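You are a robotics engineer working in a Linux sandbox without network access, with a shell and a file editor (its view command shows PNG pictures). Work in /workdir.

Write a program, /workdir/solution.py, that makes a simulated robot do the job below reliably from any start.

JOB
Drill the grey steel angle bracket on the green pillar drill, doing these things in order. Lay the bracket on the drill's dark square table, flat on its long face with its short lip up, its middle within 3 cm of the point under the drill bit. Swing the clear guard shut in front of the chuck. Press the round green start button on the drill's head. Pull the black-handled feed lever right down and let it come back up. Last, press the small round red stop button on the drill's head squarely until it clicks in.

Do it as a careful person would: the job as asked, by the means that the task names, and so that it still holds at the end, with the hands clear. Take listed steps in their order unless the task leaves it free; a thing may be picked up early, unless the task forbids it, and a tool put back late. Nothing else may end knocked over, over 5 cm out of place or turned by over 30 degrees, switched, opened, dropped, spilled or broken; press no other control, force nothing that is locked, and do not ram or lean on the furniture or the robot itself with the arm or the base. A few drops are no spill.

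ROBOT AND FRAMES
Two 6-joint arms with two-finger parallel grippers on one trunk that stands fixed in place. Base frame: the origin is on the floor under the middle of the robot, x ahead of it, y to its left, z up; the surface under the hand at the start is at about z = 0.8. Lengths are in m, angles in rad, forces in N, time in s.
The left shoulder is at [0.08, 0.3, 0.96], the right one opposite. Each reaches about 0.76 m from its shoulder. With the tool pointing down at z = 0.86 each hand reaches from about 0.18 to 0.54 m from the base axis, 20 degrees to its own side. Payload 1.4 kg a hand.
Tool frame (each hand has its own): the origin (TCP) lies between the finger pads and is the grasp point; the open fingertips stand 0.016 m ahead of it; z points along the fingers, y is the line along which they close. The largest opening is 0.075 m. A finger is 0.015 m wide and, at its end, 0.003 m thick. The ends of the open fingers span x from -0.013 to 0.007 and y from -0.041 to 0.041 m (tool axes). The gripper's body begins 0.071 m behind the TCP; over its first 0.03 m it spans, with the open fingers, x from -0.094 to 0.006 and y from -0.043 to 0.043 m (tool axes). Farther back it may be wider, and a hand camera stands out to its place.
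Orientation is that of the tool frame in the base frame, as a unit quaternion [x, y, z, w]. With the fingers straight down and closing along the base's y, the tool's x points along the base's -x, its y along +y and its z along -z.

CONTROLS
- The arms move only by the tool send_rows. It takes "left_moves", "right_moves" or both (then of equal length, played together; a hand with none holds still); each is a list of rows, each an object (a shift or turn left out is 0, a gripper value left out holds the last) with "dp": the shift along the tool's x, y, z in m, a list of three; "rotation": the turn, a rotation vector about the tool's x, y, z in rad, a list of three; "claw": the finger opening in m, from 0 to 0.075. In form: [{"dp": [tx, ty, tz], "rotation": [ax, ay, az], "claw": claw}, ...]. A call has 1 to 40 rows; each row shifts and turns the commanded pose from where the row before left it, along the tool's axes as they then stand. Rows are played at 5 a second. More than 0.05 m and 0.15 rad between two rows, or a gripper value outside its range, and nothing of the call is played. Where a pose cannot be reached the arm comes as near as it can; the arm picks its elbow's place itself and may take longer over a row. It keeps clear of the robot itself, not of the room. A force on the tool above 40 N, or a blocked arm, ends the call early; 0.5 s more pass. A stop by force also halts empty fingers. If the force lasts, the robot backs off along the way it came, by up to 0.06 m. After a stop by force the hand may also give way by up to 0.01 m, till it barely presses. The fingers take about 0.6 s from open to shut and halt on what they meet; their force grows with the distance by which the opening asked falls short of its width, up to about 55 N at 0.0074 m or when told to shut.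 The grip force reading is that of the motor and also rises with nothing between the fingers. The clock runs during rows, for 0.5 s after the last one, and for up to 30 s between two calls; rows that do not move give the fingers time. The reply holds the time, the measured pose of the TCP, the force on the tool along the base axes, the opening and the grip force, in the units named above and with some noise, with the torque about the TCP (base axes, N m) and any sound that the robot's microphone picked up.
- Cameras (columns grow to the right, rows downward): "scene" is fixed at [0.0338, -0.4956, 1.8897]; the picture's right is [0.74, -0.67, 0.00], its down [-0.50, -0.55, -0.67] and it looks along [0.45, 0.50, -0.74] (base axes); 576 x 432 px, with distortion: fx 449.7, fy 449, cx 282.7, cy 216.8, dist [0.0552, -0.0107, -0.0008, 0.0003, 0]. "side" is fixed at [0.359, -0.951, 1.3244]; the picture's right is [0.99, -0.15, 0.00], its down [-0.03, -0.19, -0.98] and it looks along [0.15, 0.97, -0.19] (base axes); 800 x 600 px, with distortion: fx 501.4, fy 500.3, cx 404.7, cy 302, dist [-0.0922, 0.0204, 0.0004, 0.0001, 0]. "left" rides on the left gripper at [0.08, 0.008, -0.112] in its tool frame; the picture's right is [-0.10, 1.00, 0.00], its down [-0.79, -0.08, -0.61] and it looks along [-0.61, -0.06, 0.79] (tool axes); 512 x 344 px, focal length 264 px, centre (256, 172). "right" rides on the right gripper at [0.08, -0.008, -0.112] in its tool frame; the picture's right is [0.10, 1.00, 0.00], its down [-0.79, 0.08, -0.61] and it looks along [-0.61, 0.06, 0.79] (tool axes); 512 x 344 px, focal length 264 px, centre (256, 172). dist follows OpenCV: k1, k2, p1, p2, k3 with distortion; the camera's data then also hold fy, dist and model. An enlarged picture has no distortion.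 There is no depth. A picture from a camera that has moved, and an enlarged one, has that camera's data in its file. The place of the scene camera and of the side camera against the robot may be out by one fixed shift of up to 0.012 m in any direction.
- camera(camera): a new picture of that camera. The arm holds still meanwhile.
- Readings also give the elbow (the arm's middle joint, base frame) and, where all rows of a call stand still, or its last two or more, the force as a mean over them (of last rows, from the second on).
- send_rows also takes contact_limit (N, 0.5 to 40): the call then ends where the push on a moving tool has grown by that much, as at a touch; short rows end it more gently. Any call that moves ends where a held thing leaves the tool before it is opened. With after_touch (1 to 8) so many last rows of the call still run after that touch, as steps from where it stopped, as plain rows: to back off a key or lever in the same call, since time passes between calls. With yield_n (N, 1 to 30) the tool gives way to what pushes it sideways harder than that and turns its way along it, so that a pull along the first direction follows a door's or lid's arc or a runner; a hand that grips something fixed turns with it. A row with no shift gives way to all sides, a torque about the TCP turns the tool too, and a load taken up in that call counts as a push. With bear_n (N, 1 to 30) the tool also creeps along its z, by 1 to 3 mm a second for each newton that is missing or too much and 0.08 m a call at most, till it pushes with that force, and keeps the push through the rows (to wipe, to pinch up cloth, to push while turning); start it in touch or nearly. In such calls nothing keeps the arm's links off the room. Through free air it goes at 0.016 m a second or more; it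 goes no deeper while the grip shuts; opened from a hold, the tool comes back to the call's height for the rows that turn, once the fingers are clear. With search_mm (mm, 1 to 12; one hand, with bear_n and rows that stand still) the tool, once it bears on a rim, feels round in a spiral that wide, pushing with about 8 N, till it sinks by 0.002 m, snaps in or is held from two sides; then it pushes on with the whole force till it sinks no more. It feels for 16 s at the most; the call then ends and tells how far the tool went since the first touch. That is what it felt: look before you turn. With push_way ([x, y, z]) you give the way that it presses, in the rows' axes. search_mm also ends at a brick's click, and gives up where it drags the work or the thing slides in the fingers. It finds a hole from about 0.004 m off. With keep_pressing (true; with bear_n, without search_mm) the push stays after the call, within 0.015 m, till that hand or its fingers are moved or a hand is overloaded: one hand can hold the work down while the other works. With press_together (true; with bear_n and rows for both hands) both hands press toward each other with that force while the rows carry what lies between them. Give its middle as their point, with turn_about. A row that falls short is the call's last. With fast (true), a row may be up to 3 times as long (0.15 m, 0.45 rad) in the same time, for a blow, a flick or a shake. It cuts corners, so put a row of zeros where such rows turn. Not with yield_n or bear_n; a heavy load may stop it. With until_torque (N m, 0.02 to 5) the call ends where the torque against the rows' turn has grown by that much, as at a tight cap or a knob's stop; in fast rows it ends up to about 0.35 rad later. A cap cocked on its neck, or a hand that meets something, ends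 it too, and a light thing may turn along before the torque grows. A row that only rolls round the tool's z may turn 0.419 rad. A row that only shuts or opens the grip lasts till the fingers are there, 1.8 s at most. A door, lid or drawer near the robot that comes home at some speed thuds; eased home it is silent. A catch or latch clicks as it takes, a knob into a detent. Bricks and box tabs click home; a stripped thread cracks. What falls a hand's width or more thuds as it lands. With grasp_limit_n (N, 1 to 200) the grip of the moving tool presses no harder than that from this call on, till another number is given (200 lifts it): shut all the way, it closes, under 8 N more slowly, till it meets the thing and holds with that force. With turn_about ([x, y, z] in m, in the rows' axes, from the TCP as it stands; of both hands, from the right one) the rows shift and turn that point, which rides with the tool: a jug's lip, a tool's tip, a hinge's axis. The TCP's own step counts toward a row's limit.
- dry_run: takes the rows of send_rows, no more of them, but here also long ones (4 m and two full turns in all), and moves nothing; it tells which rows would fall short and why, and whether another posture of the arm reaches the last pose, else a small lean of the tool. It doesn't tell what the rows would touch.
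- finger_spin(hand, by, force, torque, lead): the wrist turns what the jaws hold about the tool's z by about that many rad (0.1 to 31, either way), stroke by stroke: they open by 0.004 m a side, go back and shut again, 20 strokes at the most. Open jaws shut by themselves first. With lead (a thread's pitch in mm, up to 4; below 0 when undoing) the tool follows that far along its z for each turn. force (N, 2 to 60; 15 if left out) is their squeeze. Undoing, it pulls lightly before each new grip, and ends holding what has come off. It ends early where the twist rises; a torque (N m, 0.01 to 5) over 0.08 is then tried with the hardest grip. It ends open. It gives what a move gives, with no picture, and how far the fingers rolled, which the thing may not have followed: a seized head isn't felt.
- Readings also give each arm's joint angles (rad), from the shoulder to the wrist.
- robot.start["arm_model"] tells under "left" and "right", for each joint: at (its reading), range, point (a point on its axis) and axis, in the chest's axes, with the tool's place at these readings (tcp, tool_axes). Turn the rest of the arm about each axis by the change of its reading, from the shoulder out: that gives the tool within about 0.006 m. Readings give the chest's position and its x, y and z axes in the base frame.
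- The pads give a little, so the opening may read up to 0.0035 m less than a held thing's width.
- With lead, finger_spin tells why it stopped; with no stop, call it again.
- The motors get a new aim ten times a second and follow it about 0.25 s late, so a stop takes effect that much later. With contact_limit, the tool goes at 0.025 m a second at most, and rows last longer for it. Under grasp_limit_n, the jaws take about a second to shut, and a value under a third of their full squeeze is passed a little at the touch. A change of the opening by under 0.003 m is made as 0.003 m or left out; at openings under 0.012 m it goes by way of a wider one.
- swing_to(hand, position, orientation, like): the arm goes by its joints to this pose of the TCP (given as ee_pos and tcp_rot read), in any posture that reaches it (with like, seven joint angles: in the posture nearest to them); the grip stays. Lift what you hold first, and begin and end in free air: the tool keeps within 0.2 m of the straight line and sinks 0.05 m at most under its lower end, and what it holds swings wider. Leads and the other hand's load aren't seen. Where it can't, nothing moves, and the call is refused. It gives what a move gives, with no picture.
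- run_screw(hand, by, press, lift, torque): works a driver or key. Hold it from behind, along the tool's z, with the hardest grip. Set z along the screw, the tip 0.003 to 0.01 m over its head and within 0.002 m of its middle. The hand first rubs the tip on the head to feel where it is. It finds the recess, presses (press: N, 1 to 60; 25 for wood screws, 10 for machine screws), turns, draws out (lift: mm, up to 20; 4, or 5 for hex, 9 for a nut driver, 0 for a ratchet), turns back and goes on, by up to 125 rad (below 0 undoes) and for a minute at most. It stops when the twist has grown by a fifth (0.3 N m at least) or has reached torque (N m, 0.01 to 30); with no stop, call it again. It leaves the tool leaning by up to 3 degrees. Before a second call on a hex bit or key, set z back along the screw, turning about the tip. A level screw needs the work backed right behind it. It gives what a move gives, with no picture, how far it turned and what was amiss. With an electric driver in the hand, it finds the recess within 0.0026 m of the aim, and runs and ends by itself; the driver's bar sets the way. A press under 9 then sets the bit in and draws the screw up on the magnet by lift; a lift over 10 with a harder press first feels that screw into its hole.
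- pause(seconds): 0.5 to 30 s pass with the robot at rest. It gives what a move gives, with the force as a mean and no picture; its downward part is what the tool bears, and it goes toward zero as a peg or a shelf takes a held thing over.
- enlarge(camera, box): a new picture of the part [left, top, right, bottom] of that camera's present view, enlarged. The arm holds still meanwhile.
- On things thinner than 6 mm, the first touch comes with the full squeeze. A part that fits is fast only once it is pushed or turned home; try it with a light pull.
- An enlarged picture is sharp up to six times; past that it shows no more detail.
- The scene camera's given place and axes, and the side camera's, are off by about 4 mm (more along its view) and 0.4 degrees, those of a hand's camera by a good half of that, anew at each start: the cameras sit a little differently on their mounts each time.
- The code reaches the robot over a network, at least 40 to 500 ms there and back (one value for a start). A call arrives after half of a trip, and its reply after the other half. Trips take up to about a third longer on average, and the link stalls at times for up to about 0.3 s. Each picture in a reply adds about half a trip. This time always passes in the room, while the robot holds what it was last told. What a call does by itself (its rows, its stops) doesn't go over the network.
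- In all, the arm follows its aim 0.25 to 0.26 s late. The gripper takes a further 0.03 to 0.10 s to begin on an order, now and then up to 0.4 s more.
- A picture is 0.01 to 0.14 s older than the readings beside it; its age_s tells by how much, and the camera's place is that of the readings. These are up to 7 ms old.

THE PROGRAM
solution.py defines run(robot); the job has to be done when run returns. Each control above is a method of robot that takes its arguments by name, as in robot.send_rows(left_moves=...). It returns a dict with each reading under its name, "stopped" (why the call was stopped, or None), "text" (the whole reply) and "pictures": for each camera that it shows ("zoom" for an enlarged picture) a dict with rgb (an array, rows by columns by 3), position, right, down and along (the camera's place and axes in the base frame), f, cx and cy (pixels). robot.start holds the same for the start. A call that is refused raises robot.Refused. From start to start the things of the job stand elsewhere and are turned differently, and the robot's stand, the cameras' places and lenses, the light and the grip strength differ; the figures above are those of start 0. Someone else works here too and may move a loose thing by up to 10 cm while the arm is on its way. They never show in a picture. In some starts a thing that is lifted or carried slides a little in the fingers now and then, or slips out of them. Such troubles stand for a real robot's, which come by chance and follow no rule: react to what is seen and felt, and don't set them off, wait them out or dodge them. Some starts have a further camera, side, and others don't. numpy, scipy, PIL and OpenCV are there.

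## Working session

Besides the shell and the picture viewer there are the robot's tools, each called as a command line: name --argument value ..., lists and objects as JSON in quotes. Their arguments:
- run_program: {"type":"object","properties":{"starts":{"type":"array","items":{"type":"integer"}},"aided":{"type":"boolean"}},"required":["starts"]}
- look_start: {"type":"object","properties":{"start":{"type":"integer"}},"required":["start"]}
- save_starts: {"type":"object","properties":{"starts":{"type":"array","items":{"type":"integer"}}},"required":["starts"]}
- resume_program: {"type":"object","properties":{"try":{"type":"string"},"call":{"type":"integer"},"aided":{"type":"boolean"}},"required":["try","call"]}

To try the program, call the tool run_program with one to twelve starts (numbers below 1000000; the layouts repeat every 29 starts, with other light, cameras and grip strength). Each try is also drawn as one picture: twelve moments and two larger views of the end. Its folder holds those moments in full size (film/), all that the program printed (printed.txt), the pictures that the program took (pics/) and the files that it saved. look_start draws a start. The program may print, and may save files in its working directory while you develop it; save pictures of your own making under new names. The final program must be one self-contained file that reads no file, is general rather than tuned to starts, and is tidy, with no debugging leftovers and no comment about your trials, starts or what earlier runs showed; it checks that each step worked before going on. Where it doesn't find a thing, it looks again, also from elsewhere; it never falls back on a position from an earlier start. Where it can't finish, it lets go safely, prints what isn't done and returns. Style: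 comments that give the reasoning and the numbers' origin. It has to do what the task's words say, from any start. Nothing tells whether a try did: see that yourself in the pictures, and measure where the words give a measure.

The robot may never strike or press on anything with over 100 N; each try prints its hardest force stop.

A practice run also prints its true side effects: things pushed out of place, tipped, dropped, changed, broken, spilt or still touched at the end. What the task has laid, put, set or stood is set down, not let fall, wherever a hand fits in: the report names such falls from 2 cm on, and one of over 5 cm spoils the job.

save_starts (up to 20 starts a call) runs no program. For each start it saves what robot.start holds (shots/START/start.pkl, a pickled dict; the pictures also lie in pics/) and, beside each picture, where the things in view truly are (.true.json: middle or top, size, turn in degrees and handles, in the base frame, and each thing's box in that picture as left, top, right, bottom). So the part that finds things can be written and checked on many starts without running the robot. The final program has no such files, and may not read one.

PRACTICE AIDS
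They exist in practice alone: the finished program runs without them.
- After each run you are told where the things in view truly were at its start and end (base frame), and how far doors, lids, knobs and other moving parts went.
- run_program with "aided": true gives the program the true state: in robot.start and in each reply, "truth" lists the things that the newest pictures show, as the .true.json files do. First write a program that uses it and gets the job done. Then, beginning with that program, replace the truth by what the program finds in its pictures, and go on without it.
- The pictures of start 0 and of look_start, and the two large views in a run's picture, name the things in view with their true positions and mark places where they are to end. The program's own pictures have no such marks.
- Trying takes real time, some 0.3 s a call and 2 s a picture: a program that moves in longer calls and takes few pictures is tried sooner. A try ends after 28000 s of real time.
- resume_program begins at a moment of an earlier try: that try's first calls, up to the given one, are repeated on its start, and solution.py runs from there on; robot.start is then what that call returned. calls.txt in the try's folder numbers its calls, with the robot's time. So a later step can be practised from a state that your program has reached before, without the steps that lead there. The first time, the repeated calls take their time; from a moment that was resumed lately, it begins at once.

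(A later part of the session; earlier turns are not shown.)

```bash
cd /workdir && cat parts/d_kin.py parts/e_belief.py parts/f_arm.py
```

```text
# ---------------------------------------------------------------- the arms' build

# From robot.start["arm_model"]: six joints, each as its offset from the one before and its axis.
SHOULDER = {"left": np.array([.06, .3, .96]), "right": np.array([.06, -.3, .96])}
CHAIN = [((0, 0, 0), Z), ((.02, 0, 0), Y), ((0, 0, .264), Y), ((-.06, 0, .245), Y), ((0, 0, .074), -X), ((0, 0, 0), Z)]
WRIST_TO_TOOL = frame((.044, 0, .1663))
UPPER_ARM, FOREARM, ELBOW_STRAIGHT = .264, .2523, .2402
# The elbow is kept 0.25 rad short of straight, where the arm no longer follows a pose well.
LOWEST = np.array([-2, -1.2, ELBOW_STRAIGHT + .25, -1.53, -1.53, -2.05])
HIGHEST = np.array([2, 1.9, 2.9, 1.53, 1.53, 2.05])
# N m per rad, from the sag under known loads.
STIFFNESS = np.array([80, 80, 80, 10, 10, 10.])


def links(hand, joints):
    """The frames of the six joints and of the tool."""
    poses = [frame(SHOULDER[hand])]
    for (offset, axis), angle in zip(CHAIN, joints):
        poses.append(poses[-1] @ frame(offset, turn(axis * angle)))
    return poses[1:] + [poses[-1] @ WRIST_TO_TOOL]


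def forward(hand, joints):
    return links(hand, joints)[-1]


def joints_for(hand, pose):
    """The joints that give a pose; out of reach, the elbow comes out straight."""
    wrist = (pose @ inverse(WRIST_TO_TOOL))[:3, 3] - SHOULDER[hand]
    heading = np.arctan2(wrist[1], wrist[0])
    axes = turn(-Z * heading) @ pose[:3, :3]
    tilt = (np.arctan2(axes[0, 2], axes[2, 2]) + np.pi / 2) % (2 * np.pi) - np.pi / 2
    out = np.hypot(*wrist[:2]) - .02 - .074 * np.sin(tilt)
    up = wrist[2] - .074 * np.cos(tilt)
    bend = np.arccos(np.clip((out ** 2 + up ** 2 - UPPER_ARM ** 2 - FOREARM ** 2) / (2 * UPPER_ARM * FOREARM), -1, 1))
    shoulder = np.arctan2(out, up) - np.arctan2(FOREARM * np.sin(bend), UPPER_ARM + FOREARM * np.cos(bend))
    elbow = bend + ELBOW_STRAIGHT
    return np.array([heading, shoulder, elbow, tilt - shoulder - elbow,
                     np.arcsin(np.clip(axes[1, 2], -1, 1)), np.arctan2(axes[1, 0], axes[1, 1])])


def jacobian(hand, joints):
    """Rows: the tool's shift and turn (base axes). Columns: the joints."""
    *poses, tool = links(hand, joints)
    axes = np.array([pose[:3, :3] @ axis for pose, (_, axis) in zip(poses, CHAIN)])
    return np.hstack([np.cross(axes, tool[:3, 3] - np.array(poses)[:, :3, 3]), axes]).T


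def room(joints):
    """Radians left to the nearest joint limit."""
    return min((joints - LOWEST).min(), (HIGHEST - joints).min())


def within_reach(joints):
    """Where the elbow would be too straight, shoulder and wrist go along with it, which keeps the height."""
    return np.clip(joints + max(LOWEST[2] - joints[2], 0) * np.array([0, -.49, 1, -.51, 0, 0]), LOWEST, HIGHEST)


def read_pose(reply, hand):
    return frame(reply[hand + "_ee_pos"], Rotation.from_quat(reply[hand + "_tcp_rot"]).as_matrix())


# ---------------------------------------------------------------- where things are

class Belief:
    """One Kalman filter for the drill, the bracket and the errors of cameras and arms.

    The readings are off by degrees, so the drill itself is the measuring gauge: each picture
    that shows it tells where the camera, and with it the hand, truly is.
    All poses that this class gives are in the drill's frame.
    """

    DRILL, BRACKET = np.s_[0:4], np.s_[4:10]
    MOUNT = {"scene": np.s_[10:16], "side": np.s_[16:22], "right": np.s_[22:28], "left": np.s_[28:34]}
    OFFSETS = {"right": np.s_[34:40], "left": np.s_[40:46]}
    SHIFT = {"right": np.s_[46:49], "left": np.s_[49:52]}

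    def __init__(self, start):
        self.state, self.doubt = np.zeros(52), np.zeros((52, 52))
        self.joints, self.mounts = {}, {}
        self.anchor, self.holder = np.eye(4), None
        # The search for the drill begins ahead of the robot, on a bench at the given z = 0.8.
        self.state[self.DRILL] = .65, 0, .8 - BENCH_Z, 0
        # The spreads are those that the robot's description gives for its cameras and joints. As the fingertips
        # are off by degrees but only by millimetres, a shift of the arm has to make up for its wrist's error.
        for camera in ("scene", "side"):
            self.forget(self.MOUNT[camera], [.006] * 3 + [.006, .006, .008])
        for hand in HANDS:
            self.forget(self.MOUNT[hand], [.004] * 3 + [.0018, .0018, .003])
            self.forget(self.OFFSETS[hand], [.009] * 3 + [.04] * 3)
            self.forget(self.SHIFT[hand], [.011, .005, .003])
            self.joints[hand] = joints_for(hand, read_pose(start, hand))
            self.mounts[hand] = inverse(read_pose(start, hand)) @ camera_pose(start["pictures"][hand])

    def forget(self, part, spreads):
        self.doubt[part, :] = self.doubt[:, part] = 0
        self.loosen(part, spreads)

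    def loosen(self, part, spreads):
        self.doubt[part, part] += np.diag(np.square(spreads))

    def note(self, hand, pose):
        """Take in a pose reading. The errors wander by about 0.3 degrees and 2 mm per rad of motion."""
        joints = joints_for(hand, pose)
        travel = np.sqrt(length(joints - self.joints[hand]))
        self.loosen(self.OFFSETS[hand], travel * np.array([.002] * 3 + [.005] * 3))
        self.loosen(self.SHIFT[hand], [travel * .001] * 3)
        self.joints[hand] = joints

    def drill(self):
        """The drill's frame in the robot's."""
        return frame(self.state[:3], turn(Z * self.state[3]))

    def base(self, hand):
        return inverse(self.drill()) @ frame(self.state[self.SHIFT[hand]])

    def links(self, hand, joints):
        return self.base(hand) @ np.array(links(hand, joints + self.state[self.OFFSETS[hand]]))

    def tool(self, hand):
        return self.links(hand, self.joints[hand])[-1]

    def joints_for(self, hand, pose):
        """What the joints read when the tool truly has this pose."""
        return joints_for(hand, inverse(self.base(hand)) @ pose) - self.state[self.OFFSETS[hand]]

    def eye(self, view):
        if view.camera in HANDS:
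            given = self.tool(view.camera) @ self.mounts[view.camera]
        else:
            given = inverse(self.drill()) @ view.pose
        return given @ nudge(self.state[self.MOUNT[view.camera]])

    def bracket(self):
        carrier = self.tool(self.holder) if self.holder else np.eye(4)
        return carrier @ self.anchor @ nudge(self.state[self.BRACKET])

    def put_drill(self, pose):
        moved = self.drill() @ pose
        self.state[self.DRILL] = *moved[:3, 3], np.radians(yaw_of(moved))
        self.forget(self.DRILL, [.02, .02, .006, .06])

    def put_bracket(self, pose, spread):
        """The bracket lies flat about there; it may be turned by 0.1 rad for each cm of spread."""
        self.holder, self.anchor = None, pose
        self.state[self.BRACKET] = 0
        self.forget(self.BRACKET, [.004, .004, 10 * spread, spread, spread, .0015])

    def take_bracket(self, hand):
        self.anchor = inverse(self.tool(hand)) @ self.bracket()
        self.holder = hand
        self.state[self.BRACKET] = 0
        self.forget(self.BRACKET, [.04] * 3 + [.004] * 3)

    def scan(self, view, shape, places, half, step):
        """Slide the shape over a level grid round each place; give the best poses, best first."""
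        to_camera = inverse(self.eye(view))
        ticks = np.arange(-half, half + 1e-6, step)
        grid = np.array(list(itertools.product(ticks, ticks, [0])))
        found = []
        for place in places:
            pose = to_camera @ place
            points, directions = shape.edges(inverse(pose)[:3, 3], 8 / view.focal)
            points, directions = apply(pose, points), directions @ pose[:3, :3].T
            reach = int(np.clip(.6 * step * view.focal / length(pose[:3, 3]), 1, 4))
            scores = view.scores(points, directions, points + (grid @ to_camera[:3, :3].T)[:, None], reach)
            found.append((scores.max(), shifted(place, grid[scores.argmax()])))
        return [pose for _, pose in sorted(found, key=lambda item: -item[0])]

    def fit(self, view, shape, where, loose=False):
        """Update by the edges of a shape that stands at where(self); give the share of them found."""
        def seen():
            return inverse(self.eye(view)) @ where(self)

        def edges(pose):
            eye = inverse(pose)[:3, 3]
            points, directions = shape.edges(eye, 5 / view.focal)
            keep = view.shows(apply(pose, points))
            if shape is BRACKET:
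                keep &= ~DRILL.hides(apply(where(self), points) + .001 * Z, apply(where(self), eye))
            return points[keep], directions[keep] @ pose[:3, :3].T

        first, before = seen(), self.state
        slopes = []
        for step in np.eye(len(before)) * 1e-5:
            self.state = before + step
            slopes.append(twist_of(seen() @ inverse(first)) / 1e-5)
        self.state, slopes = before, np.transpose(slopes)
        spread = slopes @ self.doubt @ slopes.T
        points, directions = edges(first)
        if len(points) < 25:
            return 0
        twist = likeliest_twist(view, apply(first, points), directions, spread)
        if loose:
            # Where a loose thing was expected is only a start for the search; it says nothing about the arm.
            self.loosen(self.BRACKET, [0, 0, .3, .05, .05, 0])
            spread = slopes @ self.doubt @ slopes.T
        for reach in (5, 4, 3, 2, 2):
            pose = nudge(twist) @ first
            points, directions = edges(pose)
            if len(points) < 25:
                return 0
            targets, normals, clearness = view.match(apply(pose, points), directions, reach)
            for _ in range(4):
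                misses, rates = view.misses(apply(nudge(twist) @ first, points), targets, normals)
                # Neighbours on an edge err together, so each point counts as if good to 2 pixels only.
                weights = clearness / (1 + (3 * misses / reach) ** 2) / 4
                left = np.linalg.inv(rates.T @ (weights[:, None] * rates) + np.linalg.inv(spread))
                twist = twist + left @ (rates.T @ (weights * misses) - np.linalg.solve(spread, twist))
        gain = self.doubt @ slopes.T @ np.linalg.inv(spread)
        for _ in range(3):
            self.state = self.state + gain @ twist_of(nudge(twist) @ first @ inverse(seen()))
        self.doubt = self.doubt - gain @ (spread - left) @ gain.T
        found = (np.abs(misses) < 1.2) & (clearness > .2)
        if shape is BRACKET:
            # Between its own faces an edge may not show at all, so only the outline is a must.
            return found[found | shape.on_outline(points, directions @ pose[:3, :3], inverse(pose)[:3, 3])].mean()
        return found.mean()


def likeliest_twist(view, points, directions, spread):
    """Search the whole of a twist's spread in ever finer draws, since edges draw in only from near."""
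    draws = np.random.default_rng(0)
    root = np.linalg.cholesky((spread + spread.T) / 2)
    few = slice(None, None, 1 + len(points) // 200)
    points, directions = points[few], directions[few]
    best = np.zeros((1, 6))
    for width, count, reach in ((1.3, 6000, 2), (.45, 2500, 1), (.15, 1500, 1)):
        tries = np.vstack([best, draws.choice(best, count) + width * draws.standard_normal((count, 6))])
        twists = tries @ root.T
        moved = points @ Rotation.from_rotvec(-twists[:, :3]).as_matrix() + twists[:, None, 3:]
        merit = view.scores(points, directions, moved, reach) - .003 * (tries ** 2).sum(1)
        best = tries[np.argsort(-merit)[:25]]
    return root @ best[0]


# ---------------------------------------------------------------- moving the arms

def box_round(points, by):
    return np.min(points, 0) - by, np.max(points, 0) + by


def box_distances(points, boxes):
    """From each box (rows) to each point (columns); below 0 inside."""
    outside = np.maximum(boxes[:, None, 0] - points, points - boxes[:, None, 1])
    return length(np.maximum(outside, 0)) + np.minimum(outside.max(2), 0)


CLAMPS = [((x - .013, -.143, BENCH_Z), (x + .013, .143, -.095)) for x in (-.107, .212)]
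FIXTURES = [box[:2] for box in (TABLE, FENCE, FOOT, HEAD, COVER)] + CLAMPS + [
    ((BENCH_FRONT - .01, -2, -1), (.5, 2, BENCH_Z)),                    # bench
    ((.135, -.035, BENCH_Z), (.205, .035, .25)),                        # column
    ((-.020, -.020, .123), (.020, .020, .25)),                          # chuck
    ((-.010, -.010, .075), (.010, .010, .125)),                         # bit
    ((-.100, -2, BENCH_Z), (.5, -.53, .15)),                            # the neighbouring workplaces
    ((-.130, .40, BENCH_Z), (.5, 2, 0))]
BUTTON_BOXES = [box_round([*BUTTONS, LAMP], np.array([0, .011, .011]))]
LEVER_BOXES = [box_round([on_lever(r)], .014) for r in np.arange(.03, .2, .02)]


def guard_boxes(opened):
    pane = [(.07, along) for along in np.arange(0, .11, .02)] + [(.02, 0), (.045, 0)]
    knob = [on_guard(out, .091, .18, opened) for out in (.07, .095)]
    return [box_round([on_guard(*spot, z, opened) for z in (.10, .21)], .008) for spot in pane] + [box_round(knob, .009)]


def gripper_balls(opening):
    """The gripper as balls (tool x, y, z, radius), from the robot's description and its own pictures."""
    balls = [(.087, 0, -.122, .021), (.045, 0, -.125, .01), (-.044, 0, -.115, .042), (-.044, 0, -.16, .04)]
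    balls += [(x, y, z, .008) for x in (-.088, -.044, 0) for y in (-.037, 0, .037) for z in (-.066, -.092)]
    for side, z in itertools.product((-1, 1), np.arange(.015, -.07, -.016)):
        thick = np.interp(z, (-.055, -.014, .016), (.024, .008, .002))
        far = np.interp(z, (-.06, .012), (-.06, -.008))
        balls += [(x, side * (opening / 2 + out), z, .002) for x, out in ((.005, thick), (far / 2, .7 * thick), (far, 0))]
    return np.array(balls)


# The rest of the arm as balls, each on the frame of a joint: forearm, wrist, wrist motor.
ARM_BALLS = [(2, (-.06, 0, z), .045) for z in (.04, .11, .18)] + [(3, (0, 0, 0), .045), (3, (-.085, 0, .074), .034)]


class Arm:
    """Moves one hand to true poses in the drill's frame, though its joints are soft and stick."""

    def __init__(self, job, hand):
        self.job, self.hand = job, hand
        self.command = read_pose(job.robot.start, hand)     # rows are steps from this pose
        self.command_sure = False
        self.width = job.robot.start[hand + "_gripper_width"]
        self.posture = job.robot.start[hand + "_joint angles"]
        self.trim = np.zeros(6)                             # what friction and sag take off the joints
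        self.heard = ""
        self.resting = False

    @property
    def belief(self):
        return self.job.belief

    @property
    def pose(self):
        return self.belief.tool(self.hand)

    @property
    def loaded(self):
        return self.belief.holder == self.hand

    def heading(self, point):
        """The yaw in which the arm reaches out to a point."""
        way = point - apply(self.belief.base(self.hand), SHOULDER[self.hand])
        return np.degrees(np.arctan2(way[1], way[0]))

    # -- what can be reached

    def clearance(self, joints, balls, boxes):
        poses = self.belief.links(self.hand, joints)
        centres = np.vstack([apply(poses[-1], balls[:, :3])] + [apply(poses[k], at) for k, at, _ in ARM_BALLS])
        return (box_distances(centres, boxes) - np.r_[balls[:, 3], [r for *_, r in ARM_BALLS]]).min()

    def ease(self, poses, balls, boxes, wanted=.008):
        """0 or less where a pose is out of reach or hits a box; 1 with 0.2 rad and the wanted clearance to spare."""
        least = 1
        for pose in poses:
            joints = self.belief.joints_for(self.hand, pose)
            least = min(least, room(joints) / .2)
            if least > 0:
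                least = min(least, self.clearance(joints, balls, boxes) / wanted)
            if least <= 0:
                break
        return least

    def route(self, goal):
        """Joint waypoints to a pose: straight if that is clear, else drawn back and up at both ends."""
        balls, boxes = gripper_balls(self.width), self.job.obstacles()
        if self.loaded:
            corners = apply(inverse(self.pose) @ self.belief.bracket(), BRACKET_CORNERS)
            balls = np.vstack([balls, np.column_stack([corners, np.full(len(corners), .004)])])
        ends = [self.belief.joints[self.hand], self.belief.joints_for(self.hand, goal)]
        near = [self.clearance(end, balls, boxes) - .003 for end in ends]

        def clear(a, b, widening):
            # Under way the hand trails by 2 cm or so; only near the ends may it come as close as they do.
            for joints in np.linspace(a, b, 3 + int(length(b - a) / .06)):
                need = min(.025, *(gap + widening * length(joints - end) for gap, end in zip(near, ends)))
                if self.clearance(joints, balls, boxes) < need:
                    return False
            return True

        def ways_out(end, widening):
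            pose = self.belief.links(self.hand, end)[-1]
            vias = [self.belief.joints_for(self.hand, shifted(pose, (-back, 0, up)))
                    for back, up in itertools.product((0, .04, .09, .15), (0, .04, .09, .15, .22))]
            return [end] + [via for via in vias[1:] if room(via) > 0 and clear(end, via, widening)]

        for widening in (.04, 0):
            if clear(*ends, widening):
                return ends[1:]
            pairs = itertools.product(*(ways_out(end, widening) for end in ends))
            for a, b in sorted(pairs, key=lambda vias: length(np.diff([ends[0], *vias, ends[1]], axis=0)).sum()):
                if clear(a, b, widening):
                    return [a, b, ends[1]]
        raise Trouble("no free way for the %s hand" % self.hand)

    # -- sending

    def take_in(self, reply):
        self.belief.note(self.hand, read_pose(reply, self.hand))
        self.width = reply[self.hand + "_gripper_width"]
        self.posture = reply[self.hand + "_joint angles"]
        self.heard += str(reply.get("heard", ""))
        if reply["stopped"]:
            # A stop leaves the command about where the hand stands.
            self.command, self.command_sure = read_pose(reply, self.hand), False
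            self.trim = np.zeros(6)
            raise Trouble("the %s hand was stopped: %s" % (self.hand, reply["stopped"]))
        if "out of reach" in reply["text"]:
            # The robot then keeps the place, and takes the turn that it has got to for its command.
            self.command, self.command_sure = frame(self.command[:3, 3], read_pose(reply, self.hand)[:3, :3]), False

    def play(self, rows, **options):
        for first in range(0, len(rows), 40):
            self.take_in(self.job.robot.send_rows(**{self.hand + "_moves": rows[first:first + 40]}, **options))

    def rows_to(self, joints, step, force=(0, 0, 0), share=1):
        """Rows of step metres that lead the command to a posture, offset so as to exert a force.

        A held bracket's weight is borne by the given share.
        """
        wrench = np.r_[force, 0., 0, 0]
        if self.loaded:
            lever = apply(self.belief.bracket(), BRACKET_BALANCE) - self.pose[:3, 3]
            wrench += share * BRACKET_WEIGHT * np.r_[Z, np.cross(lever, Z)]
        wrench = (wrench.reshape(2, 3) @ self.belief.drill()[:3, :3].T).ravel()
        goal = within_reach(joints + self.trim + wrench @ jacobian(self.hand, joints) / STIFFNESS)
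        here = joints_for(self.hand, self.command)
        rates = [jacobian(self.hand, q) @ (goal - here) for q in (here, goal)]
        count = 1 + int(max(max(length(rate[:3]), .3 * length(rate[3:])) for rate in rates) / step)
        rows = []
        for between in np.linspace(here, goal, count + 1)[1:]:
            pose = forward(self.hand, between)
            twist = twist_of(inverse(self.command) @ pose)
            rows.append({"dp": twist[3:].tolist(), "rotation": twist[:3].tolist()})
            self.command, self.resting = pose, False
        return rows

    def grip(self, opening, limit=200):
        # Under a limit the fingers shut slowly.
        self.play([{"claw": opening}] + [{}] * (1 if limit == 200 else 8), grasp_limit_n=limit)

    def move(self, pose, step=.008, **load):
        self.play(self.rows_to(self.belief.joints_for(self.hand, pose), step, **load) + [{}])

    def tug(self, pose, force, squeeze):
        """Pull what is gripped toward a pose.

        A call that ends with the hand some 9 cm behind its command counts as blocked, and that is only
        about 10 N on these soft joints. So whatever is over 5 N is let off again within the call.
        """
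        joints = self.belief.joints_for(self.hand, pose)
        rows = self.rows_to(joints, .03, force)
        if length(force) > 5:
            rows += [{}] * 2 + self.rows_to(joints, .03, 5 * force / length(force)) + [{}]
        self.play(rows, grasp_limit_n=squeeze)

    def travel(self, goal):
        """A long move through free air."""
        self.trim = np.zeros(6)
        step = .02 if self.loaded else .028
        self.play([row for joints in self.route(goal) for row in self.rows_to(joints, step)] + [{}])
        self.confirm_command()

    def correct(self, pose):
        """Add what the joints fell short to the trim; over 0.08 rad it would be a contact, not friction."""
        short = within_reach(self.belief.joints_for(self.hand, pose)) - self.belief.joints[self.hand]
        self.trim = np.clip(self.trim + .85 * short, -.08, .08)

    def miss(self, pose):
        return length((self.pose - pose)[:3, 3])

    def creep(self, goal, within=.002):
        """Go straight to a pose in legs of 15 mm, correcting after each, and settle there."""
        start = self.pose
        gap = twist_of(inverse(start) @ goal)
        legs = 1 + int(max(length(gap[3:]), .15 * length(gap[:3])) / .015)
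        for leg in range(1, legs + 4):
            pose = blend(start, goal, min(leg / legs, 1))
            self.move(pose)
            if leg >= legs and self.miss(goal) < within:
                return
            self.correct(pose)
        if self.miss(goal) > within + .008:
            raise Trouble("something is in the way of the %s hand" % self.hand)

    def rest(self):
        """Park high and to the side, clear of the drill and of the other arm's work."""
        if not self.resting:
            place = SHOULDER[self.hand] * (1, 1.4, 1) + (.27, 0, .14)
            self.travel(inverse(self.belief.drill()) @ frame(place, aim(0, 60)))
            self.resting = True

    def confirm_command(self):
        """Rows only tell steps. After a stop, a swing to the pose already held makes the command known again."""
        if not self.command_sure:
            quaternion = Rotation.from_matrix(self.command[:3, :3]).as_quat()
            self.take_in(self.job.robot.swing_to(hand=self.hand, position=self.command[:3, 3].tolist(),
                                                 orientation=quaternion.tolist(), like=list(self.posture)))
            self.command_sure = True
```

```bash
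cd /workdir && sed -n 1,420p parts/g_job.py
```

```text
# ---------------------------------------------------------------- the job

JAWS = .036             # opening round the 8 mm lip: 14 mm of play a side
TIP = np.array([.004, 0, .016])     # the foremost spot of the shut fingers, in the tool's frame

# The fence stands 30 mm behind the bit and the bracket is 25 mm from middle to side,
# so aiming 8 mm short of the bit leaves 13 mm to the fence and 22 mm to the task's limit.
GOALS = [flat(-.008, 0, 0, yaw) for yaw in (0, 180)]
# The hand's camera forbids fingers flatter than 50 degrees on the bench, and the drill's head
# forbids steeper ones under the bit. So the bracket is mostly set down at the table's front
# and taken anew, and where no arm reaches both it and the table, on the bench before that.
TABLE_STOPS = [flat(x, y, 0, yaw + half) for half in (0, 180) for yaw in (0, 20, -20, 40)
               for y in (0, -.035) for x in (-.058, -.068)]
BENCH_STOPS = [flat(x, y, BENCH_Z, yaw) for x, y in ((-.10, -.27), (-.17, -.23), (-.19, -.14), (-.19, 0))
               for yaw in (0, 30, -30, 180)]


def surface_at(x, y):
    """The levels at which a bracket could lie with its middle there."""
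    levels = [high[2] for low, high, _ in (TABLE, FOOT) if low[0] < x < high[0] and low[1] < y < high[1]]
    return levels or [BENCH_Z]


def could_lie(pose):
    """On the drill itself the bracket is not sought behind the fence, among the column's grey parts."""
    return pose[2, 3] < BENCH_Z + .02 or pose[0, 3] < .03


def grasp(bracket, end, pitch):
    """The tool's pose on the lip, from one end or the other, with its tips 2 mm above the flange."""
    axes = aim(end, pitch)
    return bracket @ frame((0, LIP_Y, .010 - (axes @ (.007, 0, .017))[2]), axes)


def hover(pose):
    """Where the hand stands before and after it works at a pose: off the lip's end and a bit higher."""
    return shifted(backed(pose, .055), .015 * Z)


def touching(point, axes):
    return frame(point - axes @ TIP, axes)


def pushed(start, spot, way):
    """The bracket's poses, 1 cm of the fingertip's way apart, as it is pushed at a spot (in its own axes)."""
    blocks = np.array([FOOT[:2], *CLAMPS])[:, :, :2]
    rim = [(x, y, 0) for x in (-.025, -.012, 0, .012, .025) for y in np.linspace(-.045, .045, 7)]

    def gap(pose):
        return box_distances(apply(pose, rim)[:, :2], blocks).min()

    lever = (spot - BRACKET_BALANCE) * (1, 1, 0)
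    spin = np.cross(lever, way) / FRICTION_RADIUS ** 2
    twist = np.r_[spin, way] * .005 / length(way + np.cross(spin, lever))
    step = frame(BRACKET_BALANCE) @ nudge(twist) @ frame(-BRACKET_BALANCE)
    poses, least = [start], min(gap(start), 0) - 1e-4
    while len(poses) <= 14:
        pose = poses[-1] @ step
        if gap(pose) < least:
            # Against the drill's foot it is shoved aside, unless it runs into it head on.
            out = max((X, -X, Y, -Y), key=lambda out: gap(shifted(pose, .005 * out)))
            pose = shifted(pose, (least - gap(pose)) * out)
            if out @ pose[:3, :3] @ way < -.5:
                break
        # Never toward the bench's edge, nor away from the robot where its reach is nearly at an end.
        if not min(BENCH_FRONT + .05, start[0, 3] - 1e-4) < pose[0, 3] < max(.03, start[0, 3] + 1e-4):
            break
        poses.append(pose)
    return poses[::2]


def pivoted(start):
    """The bracket's poses, 1 cm apart, as its free end is pressed toward the drill's foot and drawn to the robot.

    This needs the lip to lie by the foot's side. The foot then takes the pressure, and the fingertip's
    friction only has to turn the bracket on the lip's nearer corner. Past 35 degrees that corner would skid.
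    """
    side = -np.sign(start[0, 0])
    corner = frame((side * .025, .045, 0))
    if box_distances((start @ corner)[None, :2, 3], np.array([FOOT[:2]])[:, :, :2]) > .012:
        return []
    poses = [start @ corner @ flat(0, 0, 0, side * 6.4 * step) @ inverse(corner) for step in range(8)]
    return list(itertools.takewhile(lambda pose: -pose[1, 1] * np.sign(pose[1, 3]) > np.cos(np.radians(35)), poses))


def slides_from(start):
    """Each way to shift a bracket on the bench: spot, direction into the face, depth to aim at, and its poses."""
    for spot, normal in PUSH_SPOTS:
        yield spot, normal, -.004, pushed(start, spot, normal)      # the tip's middle stays 4 mm off the face
    yield np.array([-.012 * np.sign(start[0, 0]), -.045, 0]), Y, .008, pivoted(start)


def astray(pose):
    """How far a bracket on the bench is from the good places, counting a wrong turn as up to 5 cm."""
    return min(length((pose - stop)[:2, 3]) for stop in BENCH_STOPS) + .05 * abs(np.sin(np.radians(yaw_of(pose) - 15)))


def looks_like_steel(view, pose, share=.8):
    """Whether a bracket's flange at this pose in the camera's axes is grey, and brighter than the ground round it.

    In log red the steel stands out from the bench by 0.9 and from the drill's table by 0.5.
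    """
    flange, ground = (view.colours(spots[view.shows(spots)]) for spots in (apply(pose, FLANGE_SPOTS), apply(pose, GROUND_SPOTS)))
    return (len(flange) > 6 and len(ground) > 1 and is_grey(flange).mean() > share
            and np.median(flange[:, 0]) - np.median(ground[:, 0]) > .25)


class Job:
    def __init__(self, robot):
        self.robot = robot
        self.belief = Belief(robot.start)
        self.arms = {hand: Arm(self, hand) for hand in HANDS}
        self.fixed_cameras = [camera for camera in ("scene", "side") if camera in robot.start["pictures"]]
        self.guard = 90             # degrees open, until it has been seen
        self.bracket_known = False
        self.gauged = set()         # hands whose camera has seen the drill
        self.missed_at = None       # where the bracket was last looked for in vain
        self.known_holds = {}
        self.pressed = False        # whether the button pressed last was the green one
        self.started = False        # whether the green one was pressed at all

    def obstacles(self, but=None):
        """Boxes round everything near the drill but the thing that is to be touched."""
        things = {"guard": guard_boxes(self.guard), "lever": LEVER_BOXES, "buttons": BUTTON_BOXES}
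        if self.bracket_known and not self.belief.holder:
            things["bracket"] = [box_round(apply(self.belief.bracket(), BRACKET_CORNERS), 0)]
        return np.array(FIXTURES + [box for name in things if name != but for box in things[name]])

    def use(self, hand):
        for other in HANDS:
            if other != hand:
                self.arms[other].rest()
        return self.arms[hand]

    # -- looking

    def attempt(self, view, shape, where, least, prepare=None, loose=False):
        """Fit a shape on a copy of the belief; give the share of edges found and the copy, if that is enough."""
        trial = copy.deepcopy(self.belief)
        if prepare:
            prepare(trial)
        share = trial.fit(view, shape, where, loose)
        return (share, trial) if share >= least else (0, None)

    def adopt(self, *attempts):
        share, trial = max(attempts, key=lambda item: item[0], default=(0, None))
        self.belief = trial or self.belief
        return trial is not None

    def hand_view(self, hand):
        view = View(hand, self.robot.camera(camera=hand)["pictures"][hand])
        self.belief.note(hand, view.pose @ inverse(self.belief.mounts[hand]))
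        for body in gripper_bodies(self.arms[hand].width):
            view.block(apply(inverse(self.belief.eye(view)) @ self.belief.tool(hand), body))
        return view

    def fixed_view(self, camera, point, radius):
        """An enlarged picture round a point, or None where the camera doesn't cover it."""
        whole = View(camera, self.robot.start["pictures"][camera])
        point = apply(inverse(self.belief.eye(whole)), point)
        half = radius * whole.focal / point[2] * np.array([4 / 3, 1])
        size = np.array(whole.free.shape[::-1])
        if not whole.shows(point) or (2 * half >= size).any():
            return None
        corner = np.clip(whole.pixels(point) - half, 0, size - 2 * half)
        box = np.r_[corner, corner + 2 * half].astype(int).tolist()
        return View(camera, self.robot.enlarge(camera=camera, box=box)["pictures"]["zoom"])

    def gauge(self, view):
        """Correct the camera's pose by the drill. Chance finds a third of its edges, a true fit over half."""
        return self.adopt(self.attempt(view, DRILL, lambda belief: np.eye(4), .5))

    def viewpoint(self, arm, point, distances, pitches, wanted=.03):
        """The first of the easiest poses from which a point shows just ahead of the fingertips, and its ease."""
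        balls, boxes = gripper_balls(arm.width), self.obstacles()
        best = 0, None
        for distance, pitch, swing in itertools.product(distances, pitches, (.5, 0, 1)):
            axes = aim(swing * arm.heading(point), pitch)
            # The fingers leave free what lies within 30 degrees of the tool's axis, seen from the camera.
            eye = point - distance * axes @ about(Y, -20) @ Z
            pose = frame(eye - axes @ self.belief.mounts[arm.hand][:3, 3], axes)
            if not DRILL.hides(point[None], eye)[0]:
                best = max(best, (arm.ease([pose], balls, boxes, wanted), pose), key=lambda item: item[0])
            if best[0] == 1:
                break
        return best

    def look(self, hand, point, distances, pitches, wanted=.03):
        """Bring a hand's camera to bear on a point. Give the picture, or None where the arm can't."""
        ease, pose = self.viewpoint(self.arms[hand], np.array(point), distances, pitches, wanted)
        if pose is None:
            return None
        self.use(hand).travel(pose)
        view = self.hand_view(hand)
        if self.gauge(view):
            self.gauged.add(hand)
        return view

    def calibrate(self, hand):
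        """Before an arm first works near anything, it looks at the drill's table from a safe way off."""
        for point in ((-.08, 0, .002), (-.10, .06, .002), (-.10, -.06, .002)):
            if hand not in self.gauged:
                self.look(hand, point, (.36, .42, .31), (35, 45, 25, 55), wanted=.07)
        if hand not in self.gauged:
            raise Trouble("the %s hand's camera does not make out the drill" % hand)

    def find_drill(self):
        start = self.robot.start
        for hand, arm in self.arms.items():
            view = View(hand, start["pictures"][hand])
            self.adopt(self.attempt(view, fingers(arm.width), lambda belief: belief.tool(hand), .7))
        places = [flat(x, y, 0, yaw) for x in np.arange(-.2, .21, .1) for y in np.arange(-.4, .41, .1)
                  for yaw in range(-30, 31, 6)]

        def search(view):
            return self.adopt(*(self.attempt(view, DRILL, lambda belief: np.eye(4), .62, lambda b: b.put_drill(pose))
                                for pose in self.belief.scan(view, DRILL, places, .048, .008)[:5]))

        found = any(search(View(camera, start["pictures"][camera])) for camera in self.fixed_cameras)
        for arm in self.arms.values():
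            # Straight up first: what stands on the bench round the hands is not known.
            arm.move(shifted(arm.pose, .12 * Z), step=.028)
            arm.rest()
        if not found and not any(search(View(camera, self.robot.camera(camera=camera)["pictures"][camera]))
                                 for camera in self.fixed_cameras):
            raise Trouble("the drill is not to be seen")

    def bracket_attempt(self, view, pose):
        def prepare(belief):
            belief.put_bracket(pose, .008)
            if view.camera in HANDS:
                # The bracket tells better than the drill's edges how far the hand is from it.
                belief.loosen(Belief.SHIFT[view.camera], [.002] * 3)

        share, trial = self.attempt(view, BRACKET, Belief.bracket, .72, prepare, loose=True)
        if trial and could_lie(trial.bracket()) and looks_like_steel(view, inverse(trial.eye(view)) @ trial.bracket()):
            return share, trial
        return 0, None

    def spot_bracket(self, view):
        """Find the bracket in a picture: where it is thought to be, else wherever something grey shows."""
        def both_ways(pose):
            # Turned end for end it still fits up to 0.9 of its outline, so the two have to compete.
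            return [self.bracket_attempt(view, pose @ flat(0, 0, 0, yaw)) for yaw in (0, 180)]

        if view is None:
            return False
        attempts = both_ways(self.lying()) if self.bracket_known else []
        best = max((share for share, _ in attempts), default=0)
        if best < .88:
            eye = self.belief.eye(view)
            spots = np.array([(x, y, z + .008) for x in np.arange(BENCH_FRONT, .25, .03)
                              for y in np.arange(-.47, .3, .03) for z in surface_at(x, y)])
            seen = apply(inverse(eye), spots)
            spots = spots[view.shows(seen) & is_grey(view.colours(seen)) & ~DRILL.hides(spots, eye[:3, 3])]
            if best:
                # A middling fit may be that of a bracket a little way off.
                spots = spots[length(spots - self.lying()[:3, 3]) < .07]
            places = [flat(x, y, z - .008, yaw) for x, y, z in spots for yaw in range(0, 360, 12)]
            poses = self.belief.scan(view, BRACKET, list(filter(could_lie, places)), .016, .004)
            for pose in [pose for pose in poses[:200] if looks_like_steel(view, inverse(eye) @ pose, .6)][:5]:
                attempts += both_ways(pose)
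        found = self.adopt(*attempts)
        self.bracket_known |= found
        return found

    def lying(self):
        """The bracket's pose, taken as flat on the nearest level."""
        pose = self.belief.bracket()
        level = min((BENCH_Z, FOOT[1][2], 0), key=lambda z: abs(z - pose[2, 3]))
        return flat(*pose[:2, 3], level, yaw_of(pose))

    def find_bracket(self):
        """Look where the bracket was last, then with the fixed cameras, then from over each part of the bench."""
        def by_hand(spot):
            point = np.add(spot, .01 * Z)
            for hand in sorted(HANDS, key=lambda hand: (hand not in self.gauged, abs(self.arms[hand].heading(point)) > 50)):
                self.calibrate(hand)
                view = self.look(hand, point, (.36, .3, .44), (30, 20, 42, 52), wanted=.05)
                if view:
                    return self.spot_bracket(view)
            return False

        def by_fixed(camera):
            self.finish()
            view = self.fixed_view(camera, (0, -.15, -.06), .33)
            return view and self.gauge(view) and self.spot_bracket(view)

        spots = [(-.06, -.25, BENCH_Z), (-.19, -.25, BENCH_Z), (-.18, -.05, BENCH_Z), (-.05, 0, 0),
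                 (.08, -.3, BENCH_Z), (-.15, -.38, BENCH_Z), (-.15, .2, BENCH_Z)]
        if not (self.bracket_known and by_hand(self.lying()[:3, 3])
                or any(by_fixed(camera) for camera in self.fixed_cameras) or any(by_hand(spot) for spot in spots)):
            self.bracket_known = False
            raise Trouble("the bracket is not to be seen lying flat")

    def look_closely(self, hand):
        """A last look from just over the bracket. False if it is not where the plan has it."""
        before = self.lying()
        self.calibrate(hand)
        view = self.look(hand, before[:3, 3] + .02 * Z, (.21, .25, .3), (45, 35, 52, 25, 60), wanted=.025)
        if not self.spot_bracket(view):
            raise Trouble("the bracket is gone")
        return self.moved(before) < .02

    def moved(self, before):
        return length(apply(before, BRACKET_CORNERS) - apply(self.lying(), BRACKET_CORNERS)).max()

    def check_place(self, hand):
        """With the fingers just off the bracket, make sure that no one has moved it meanwhile."""
        if self.adopt(self.attempt(self.hand_view(hand), BRACKET, Belief.bracket, .72)):
            return
        # If it was missed here before and then found here after all, it merely shows badly from this pose.
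        if self.missed_at is None or self.moved(self.missed_at) > .012:
            self.missed_at = self.lying()
            raise Trouble("the bracket seems to have been moved")

    # -- the bracket

    def holds(self, bracket):
        """The ease of each way (hand, end, pitch) in which the lip of a bracket lying there can be held."""
        key = bracket.round(4).tobytes()
        if key not in self.known_holds:
            balls, boxes = gripper_balls(JAWS), self.obstacles(but="bracket")
            ways = self.known_holds[key] = {}
            for way in itertools.product(HANDS, (0, 180), (46, 50, 38, 25, 10, 58, 66, 74, 82)):
                pose = grasp(bracket, *way[1:])
                ease = self.arms[way[0]].ease([pose, hover(pose), shifted(pose, .012 * Z)], balls, boxes)
                if ease > .25:
                    ways[way] = ease
        return self.known_holds[key]

    def best_carry(self, start, stops, legs):
        """The easiest (ease, way, target) that begins a passage to a goal by way of stops, in that many legs."""
        best = 0, None, None
        here = self.holds(start)
        for target in stops[legs - 1] if here else ():
            there = self.holds(target)
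            ease, way = max(((min(here[way], there[way]), way) for way in here if way in there),
                            key=lambda item: item[0], default=(0, None))
            if ease > best[0] and legs > 1:
                ease = min(ease, max(self.best_carry(target, stops, fewer)[0] for fewer in range(1, legs)))
            if ease > best[0]:
                best = ease, way, target
            if best[0] == 1:
                break
        return best

    def plan_carry(self, start):
        """The next carry toward the goal. Each further leg has to be paid for with more ease."""
        stops = [GOALS, TABLE_STOPS, BENCH_STOPS]
        best = 0, None, None
        for legs in (1, 2) if start[2, 3] > -.01 else (1, 2, 3):
            ease, way, target = self.best_carry(start, stops, legs)
            if ease > best[0]:
                best = ease, way, target
            if best[0] > .5:
                break
        return best

    def push_poses(self, spot, normal, depth, slide, least):
        """A hand and its poses that push the bracket through a slide with over the least ease, or None.

        Pressing on top and dragging would only skid, so the tip goes down beside a face. Behind a
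        far face, the slanting finger bears on its upper edge, which holds as well.
        """
        balls, boxes = gripper_balls(0), self.obstacles(but="bracket")
        balls[:, 2] = np.minimum(balls[:, 2], .007)     # the very tip is to touch the bench
        path = [apply(slide[0], spot - .009 * normal)] + [apply(pose, spot + depth * normal) for pose in slide[1:]]
        if depth > 0:
            path.insert(1, apply(slide[0], spot + depth * normal))
        lip = np.array([BRACKET.boxes[1][:2]])
        for pitch, roll, (hand, arm) in itertools.product((44, 36, 50, 56, 61), (0, 45, -45, 90, -90), self.arms.items()):
            axes = aim(arm.heading(path[0]), pitch, roll)
            if depth > 0 and axes[:, 0] @ slide[0][:3, :3] @ normal < -.5:
                continue        # the fingers' slanting side would meet the corner before the tip meets the face
            ends = [touching(point + .002 * Z, axes) for point in (path[0], path[-1], path[0] + .02 * Z)]
            if arm.ease(ends, balls, boxes, wanted=.004) > least:
                off_lip = box_distances(apply(inverse(slide[0]) @ ends[0], balls[:, :3]), lip) - balls[:, 3]
                if off_lip.min() > .003:
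                    return hand, [touching(point + .002 * Z, axes) for point in path]
        return None

    def plan_push(self, start):
        """The first of a short series of pushes after which the bracket is easy to pick up (best-first search)."""
        def pushes_from(pose, done, least):
            for *push, slide in slides_from(pose):
                if len(slide) > 2 and self.push_poses(*push, slide[:3], least):
                    # One more push has to gain 2 cm to be worth while.
                    yield from ((astray(slide[count - 1]) + .02 * len(done), done, push, slide[:count])
                                for count in range(3, len(slide) + 1))

        nearest = astray(start), None
        # With a nearly straight elbow the tip jumps off the bench, so such pushes come last.
        for least in (1, .5, 0):
            waiting, seen = list(pushes_from(start, [], .99 * least)), set()
            while waiting and len(seen) < 40:
                waiting.sort(key=lambda item: -item[0])
                _, done, push, slide = waiting.pop()
                cell = (*np.round(slide[-1][:2, 3] / .012), round(yaw_of(slide[-1]) / 10))
                plan = cell not in seen and self.push_poses(*push, slide, .99 * least)
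                if plan:
                    seen.add(cell)
                    series = done + [(plan[0], slide, plan[1])]
                    # A push falls short by a centimetre at times, so the bracket has to be easy to take there too.
                    if all(self.plan_carry(pose)[0] > .5 for pose in slide[-2:]):
                        return series[0]
                    nearest = min(nearest, (astray(slide[-1]), series[0]), key=lambda item: item[0])
                    waiting += pushes_from(slide[-1], series, .99 * least)
        if nearest[1] is None:
            raise Trouble("the bracket lies where no hand can take or push it")
        return nearest[1]

    def push(self, hand, slide, poses):
        arm = self.use(hand)
        arm.travel(hover(shifted(poses[0], .02 * Z)))
        self.check_place(hand)
        poses = [shifted(pose, (self.lying() - slide[0])[:3, 3]) for pose in poses]
        arm.grip(0)
        arm.creep(shifted(poses[0], .035 * Z), within=.004)
```

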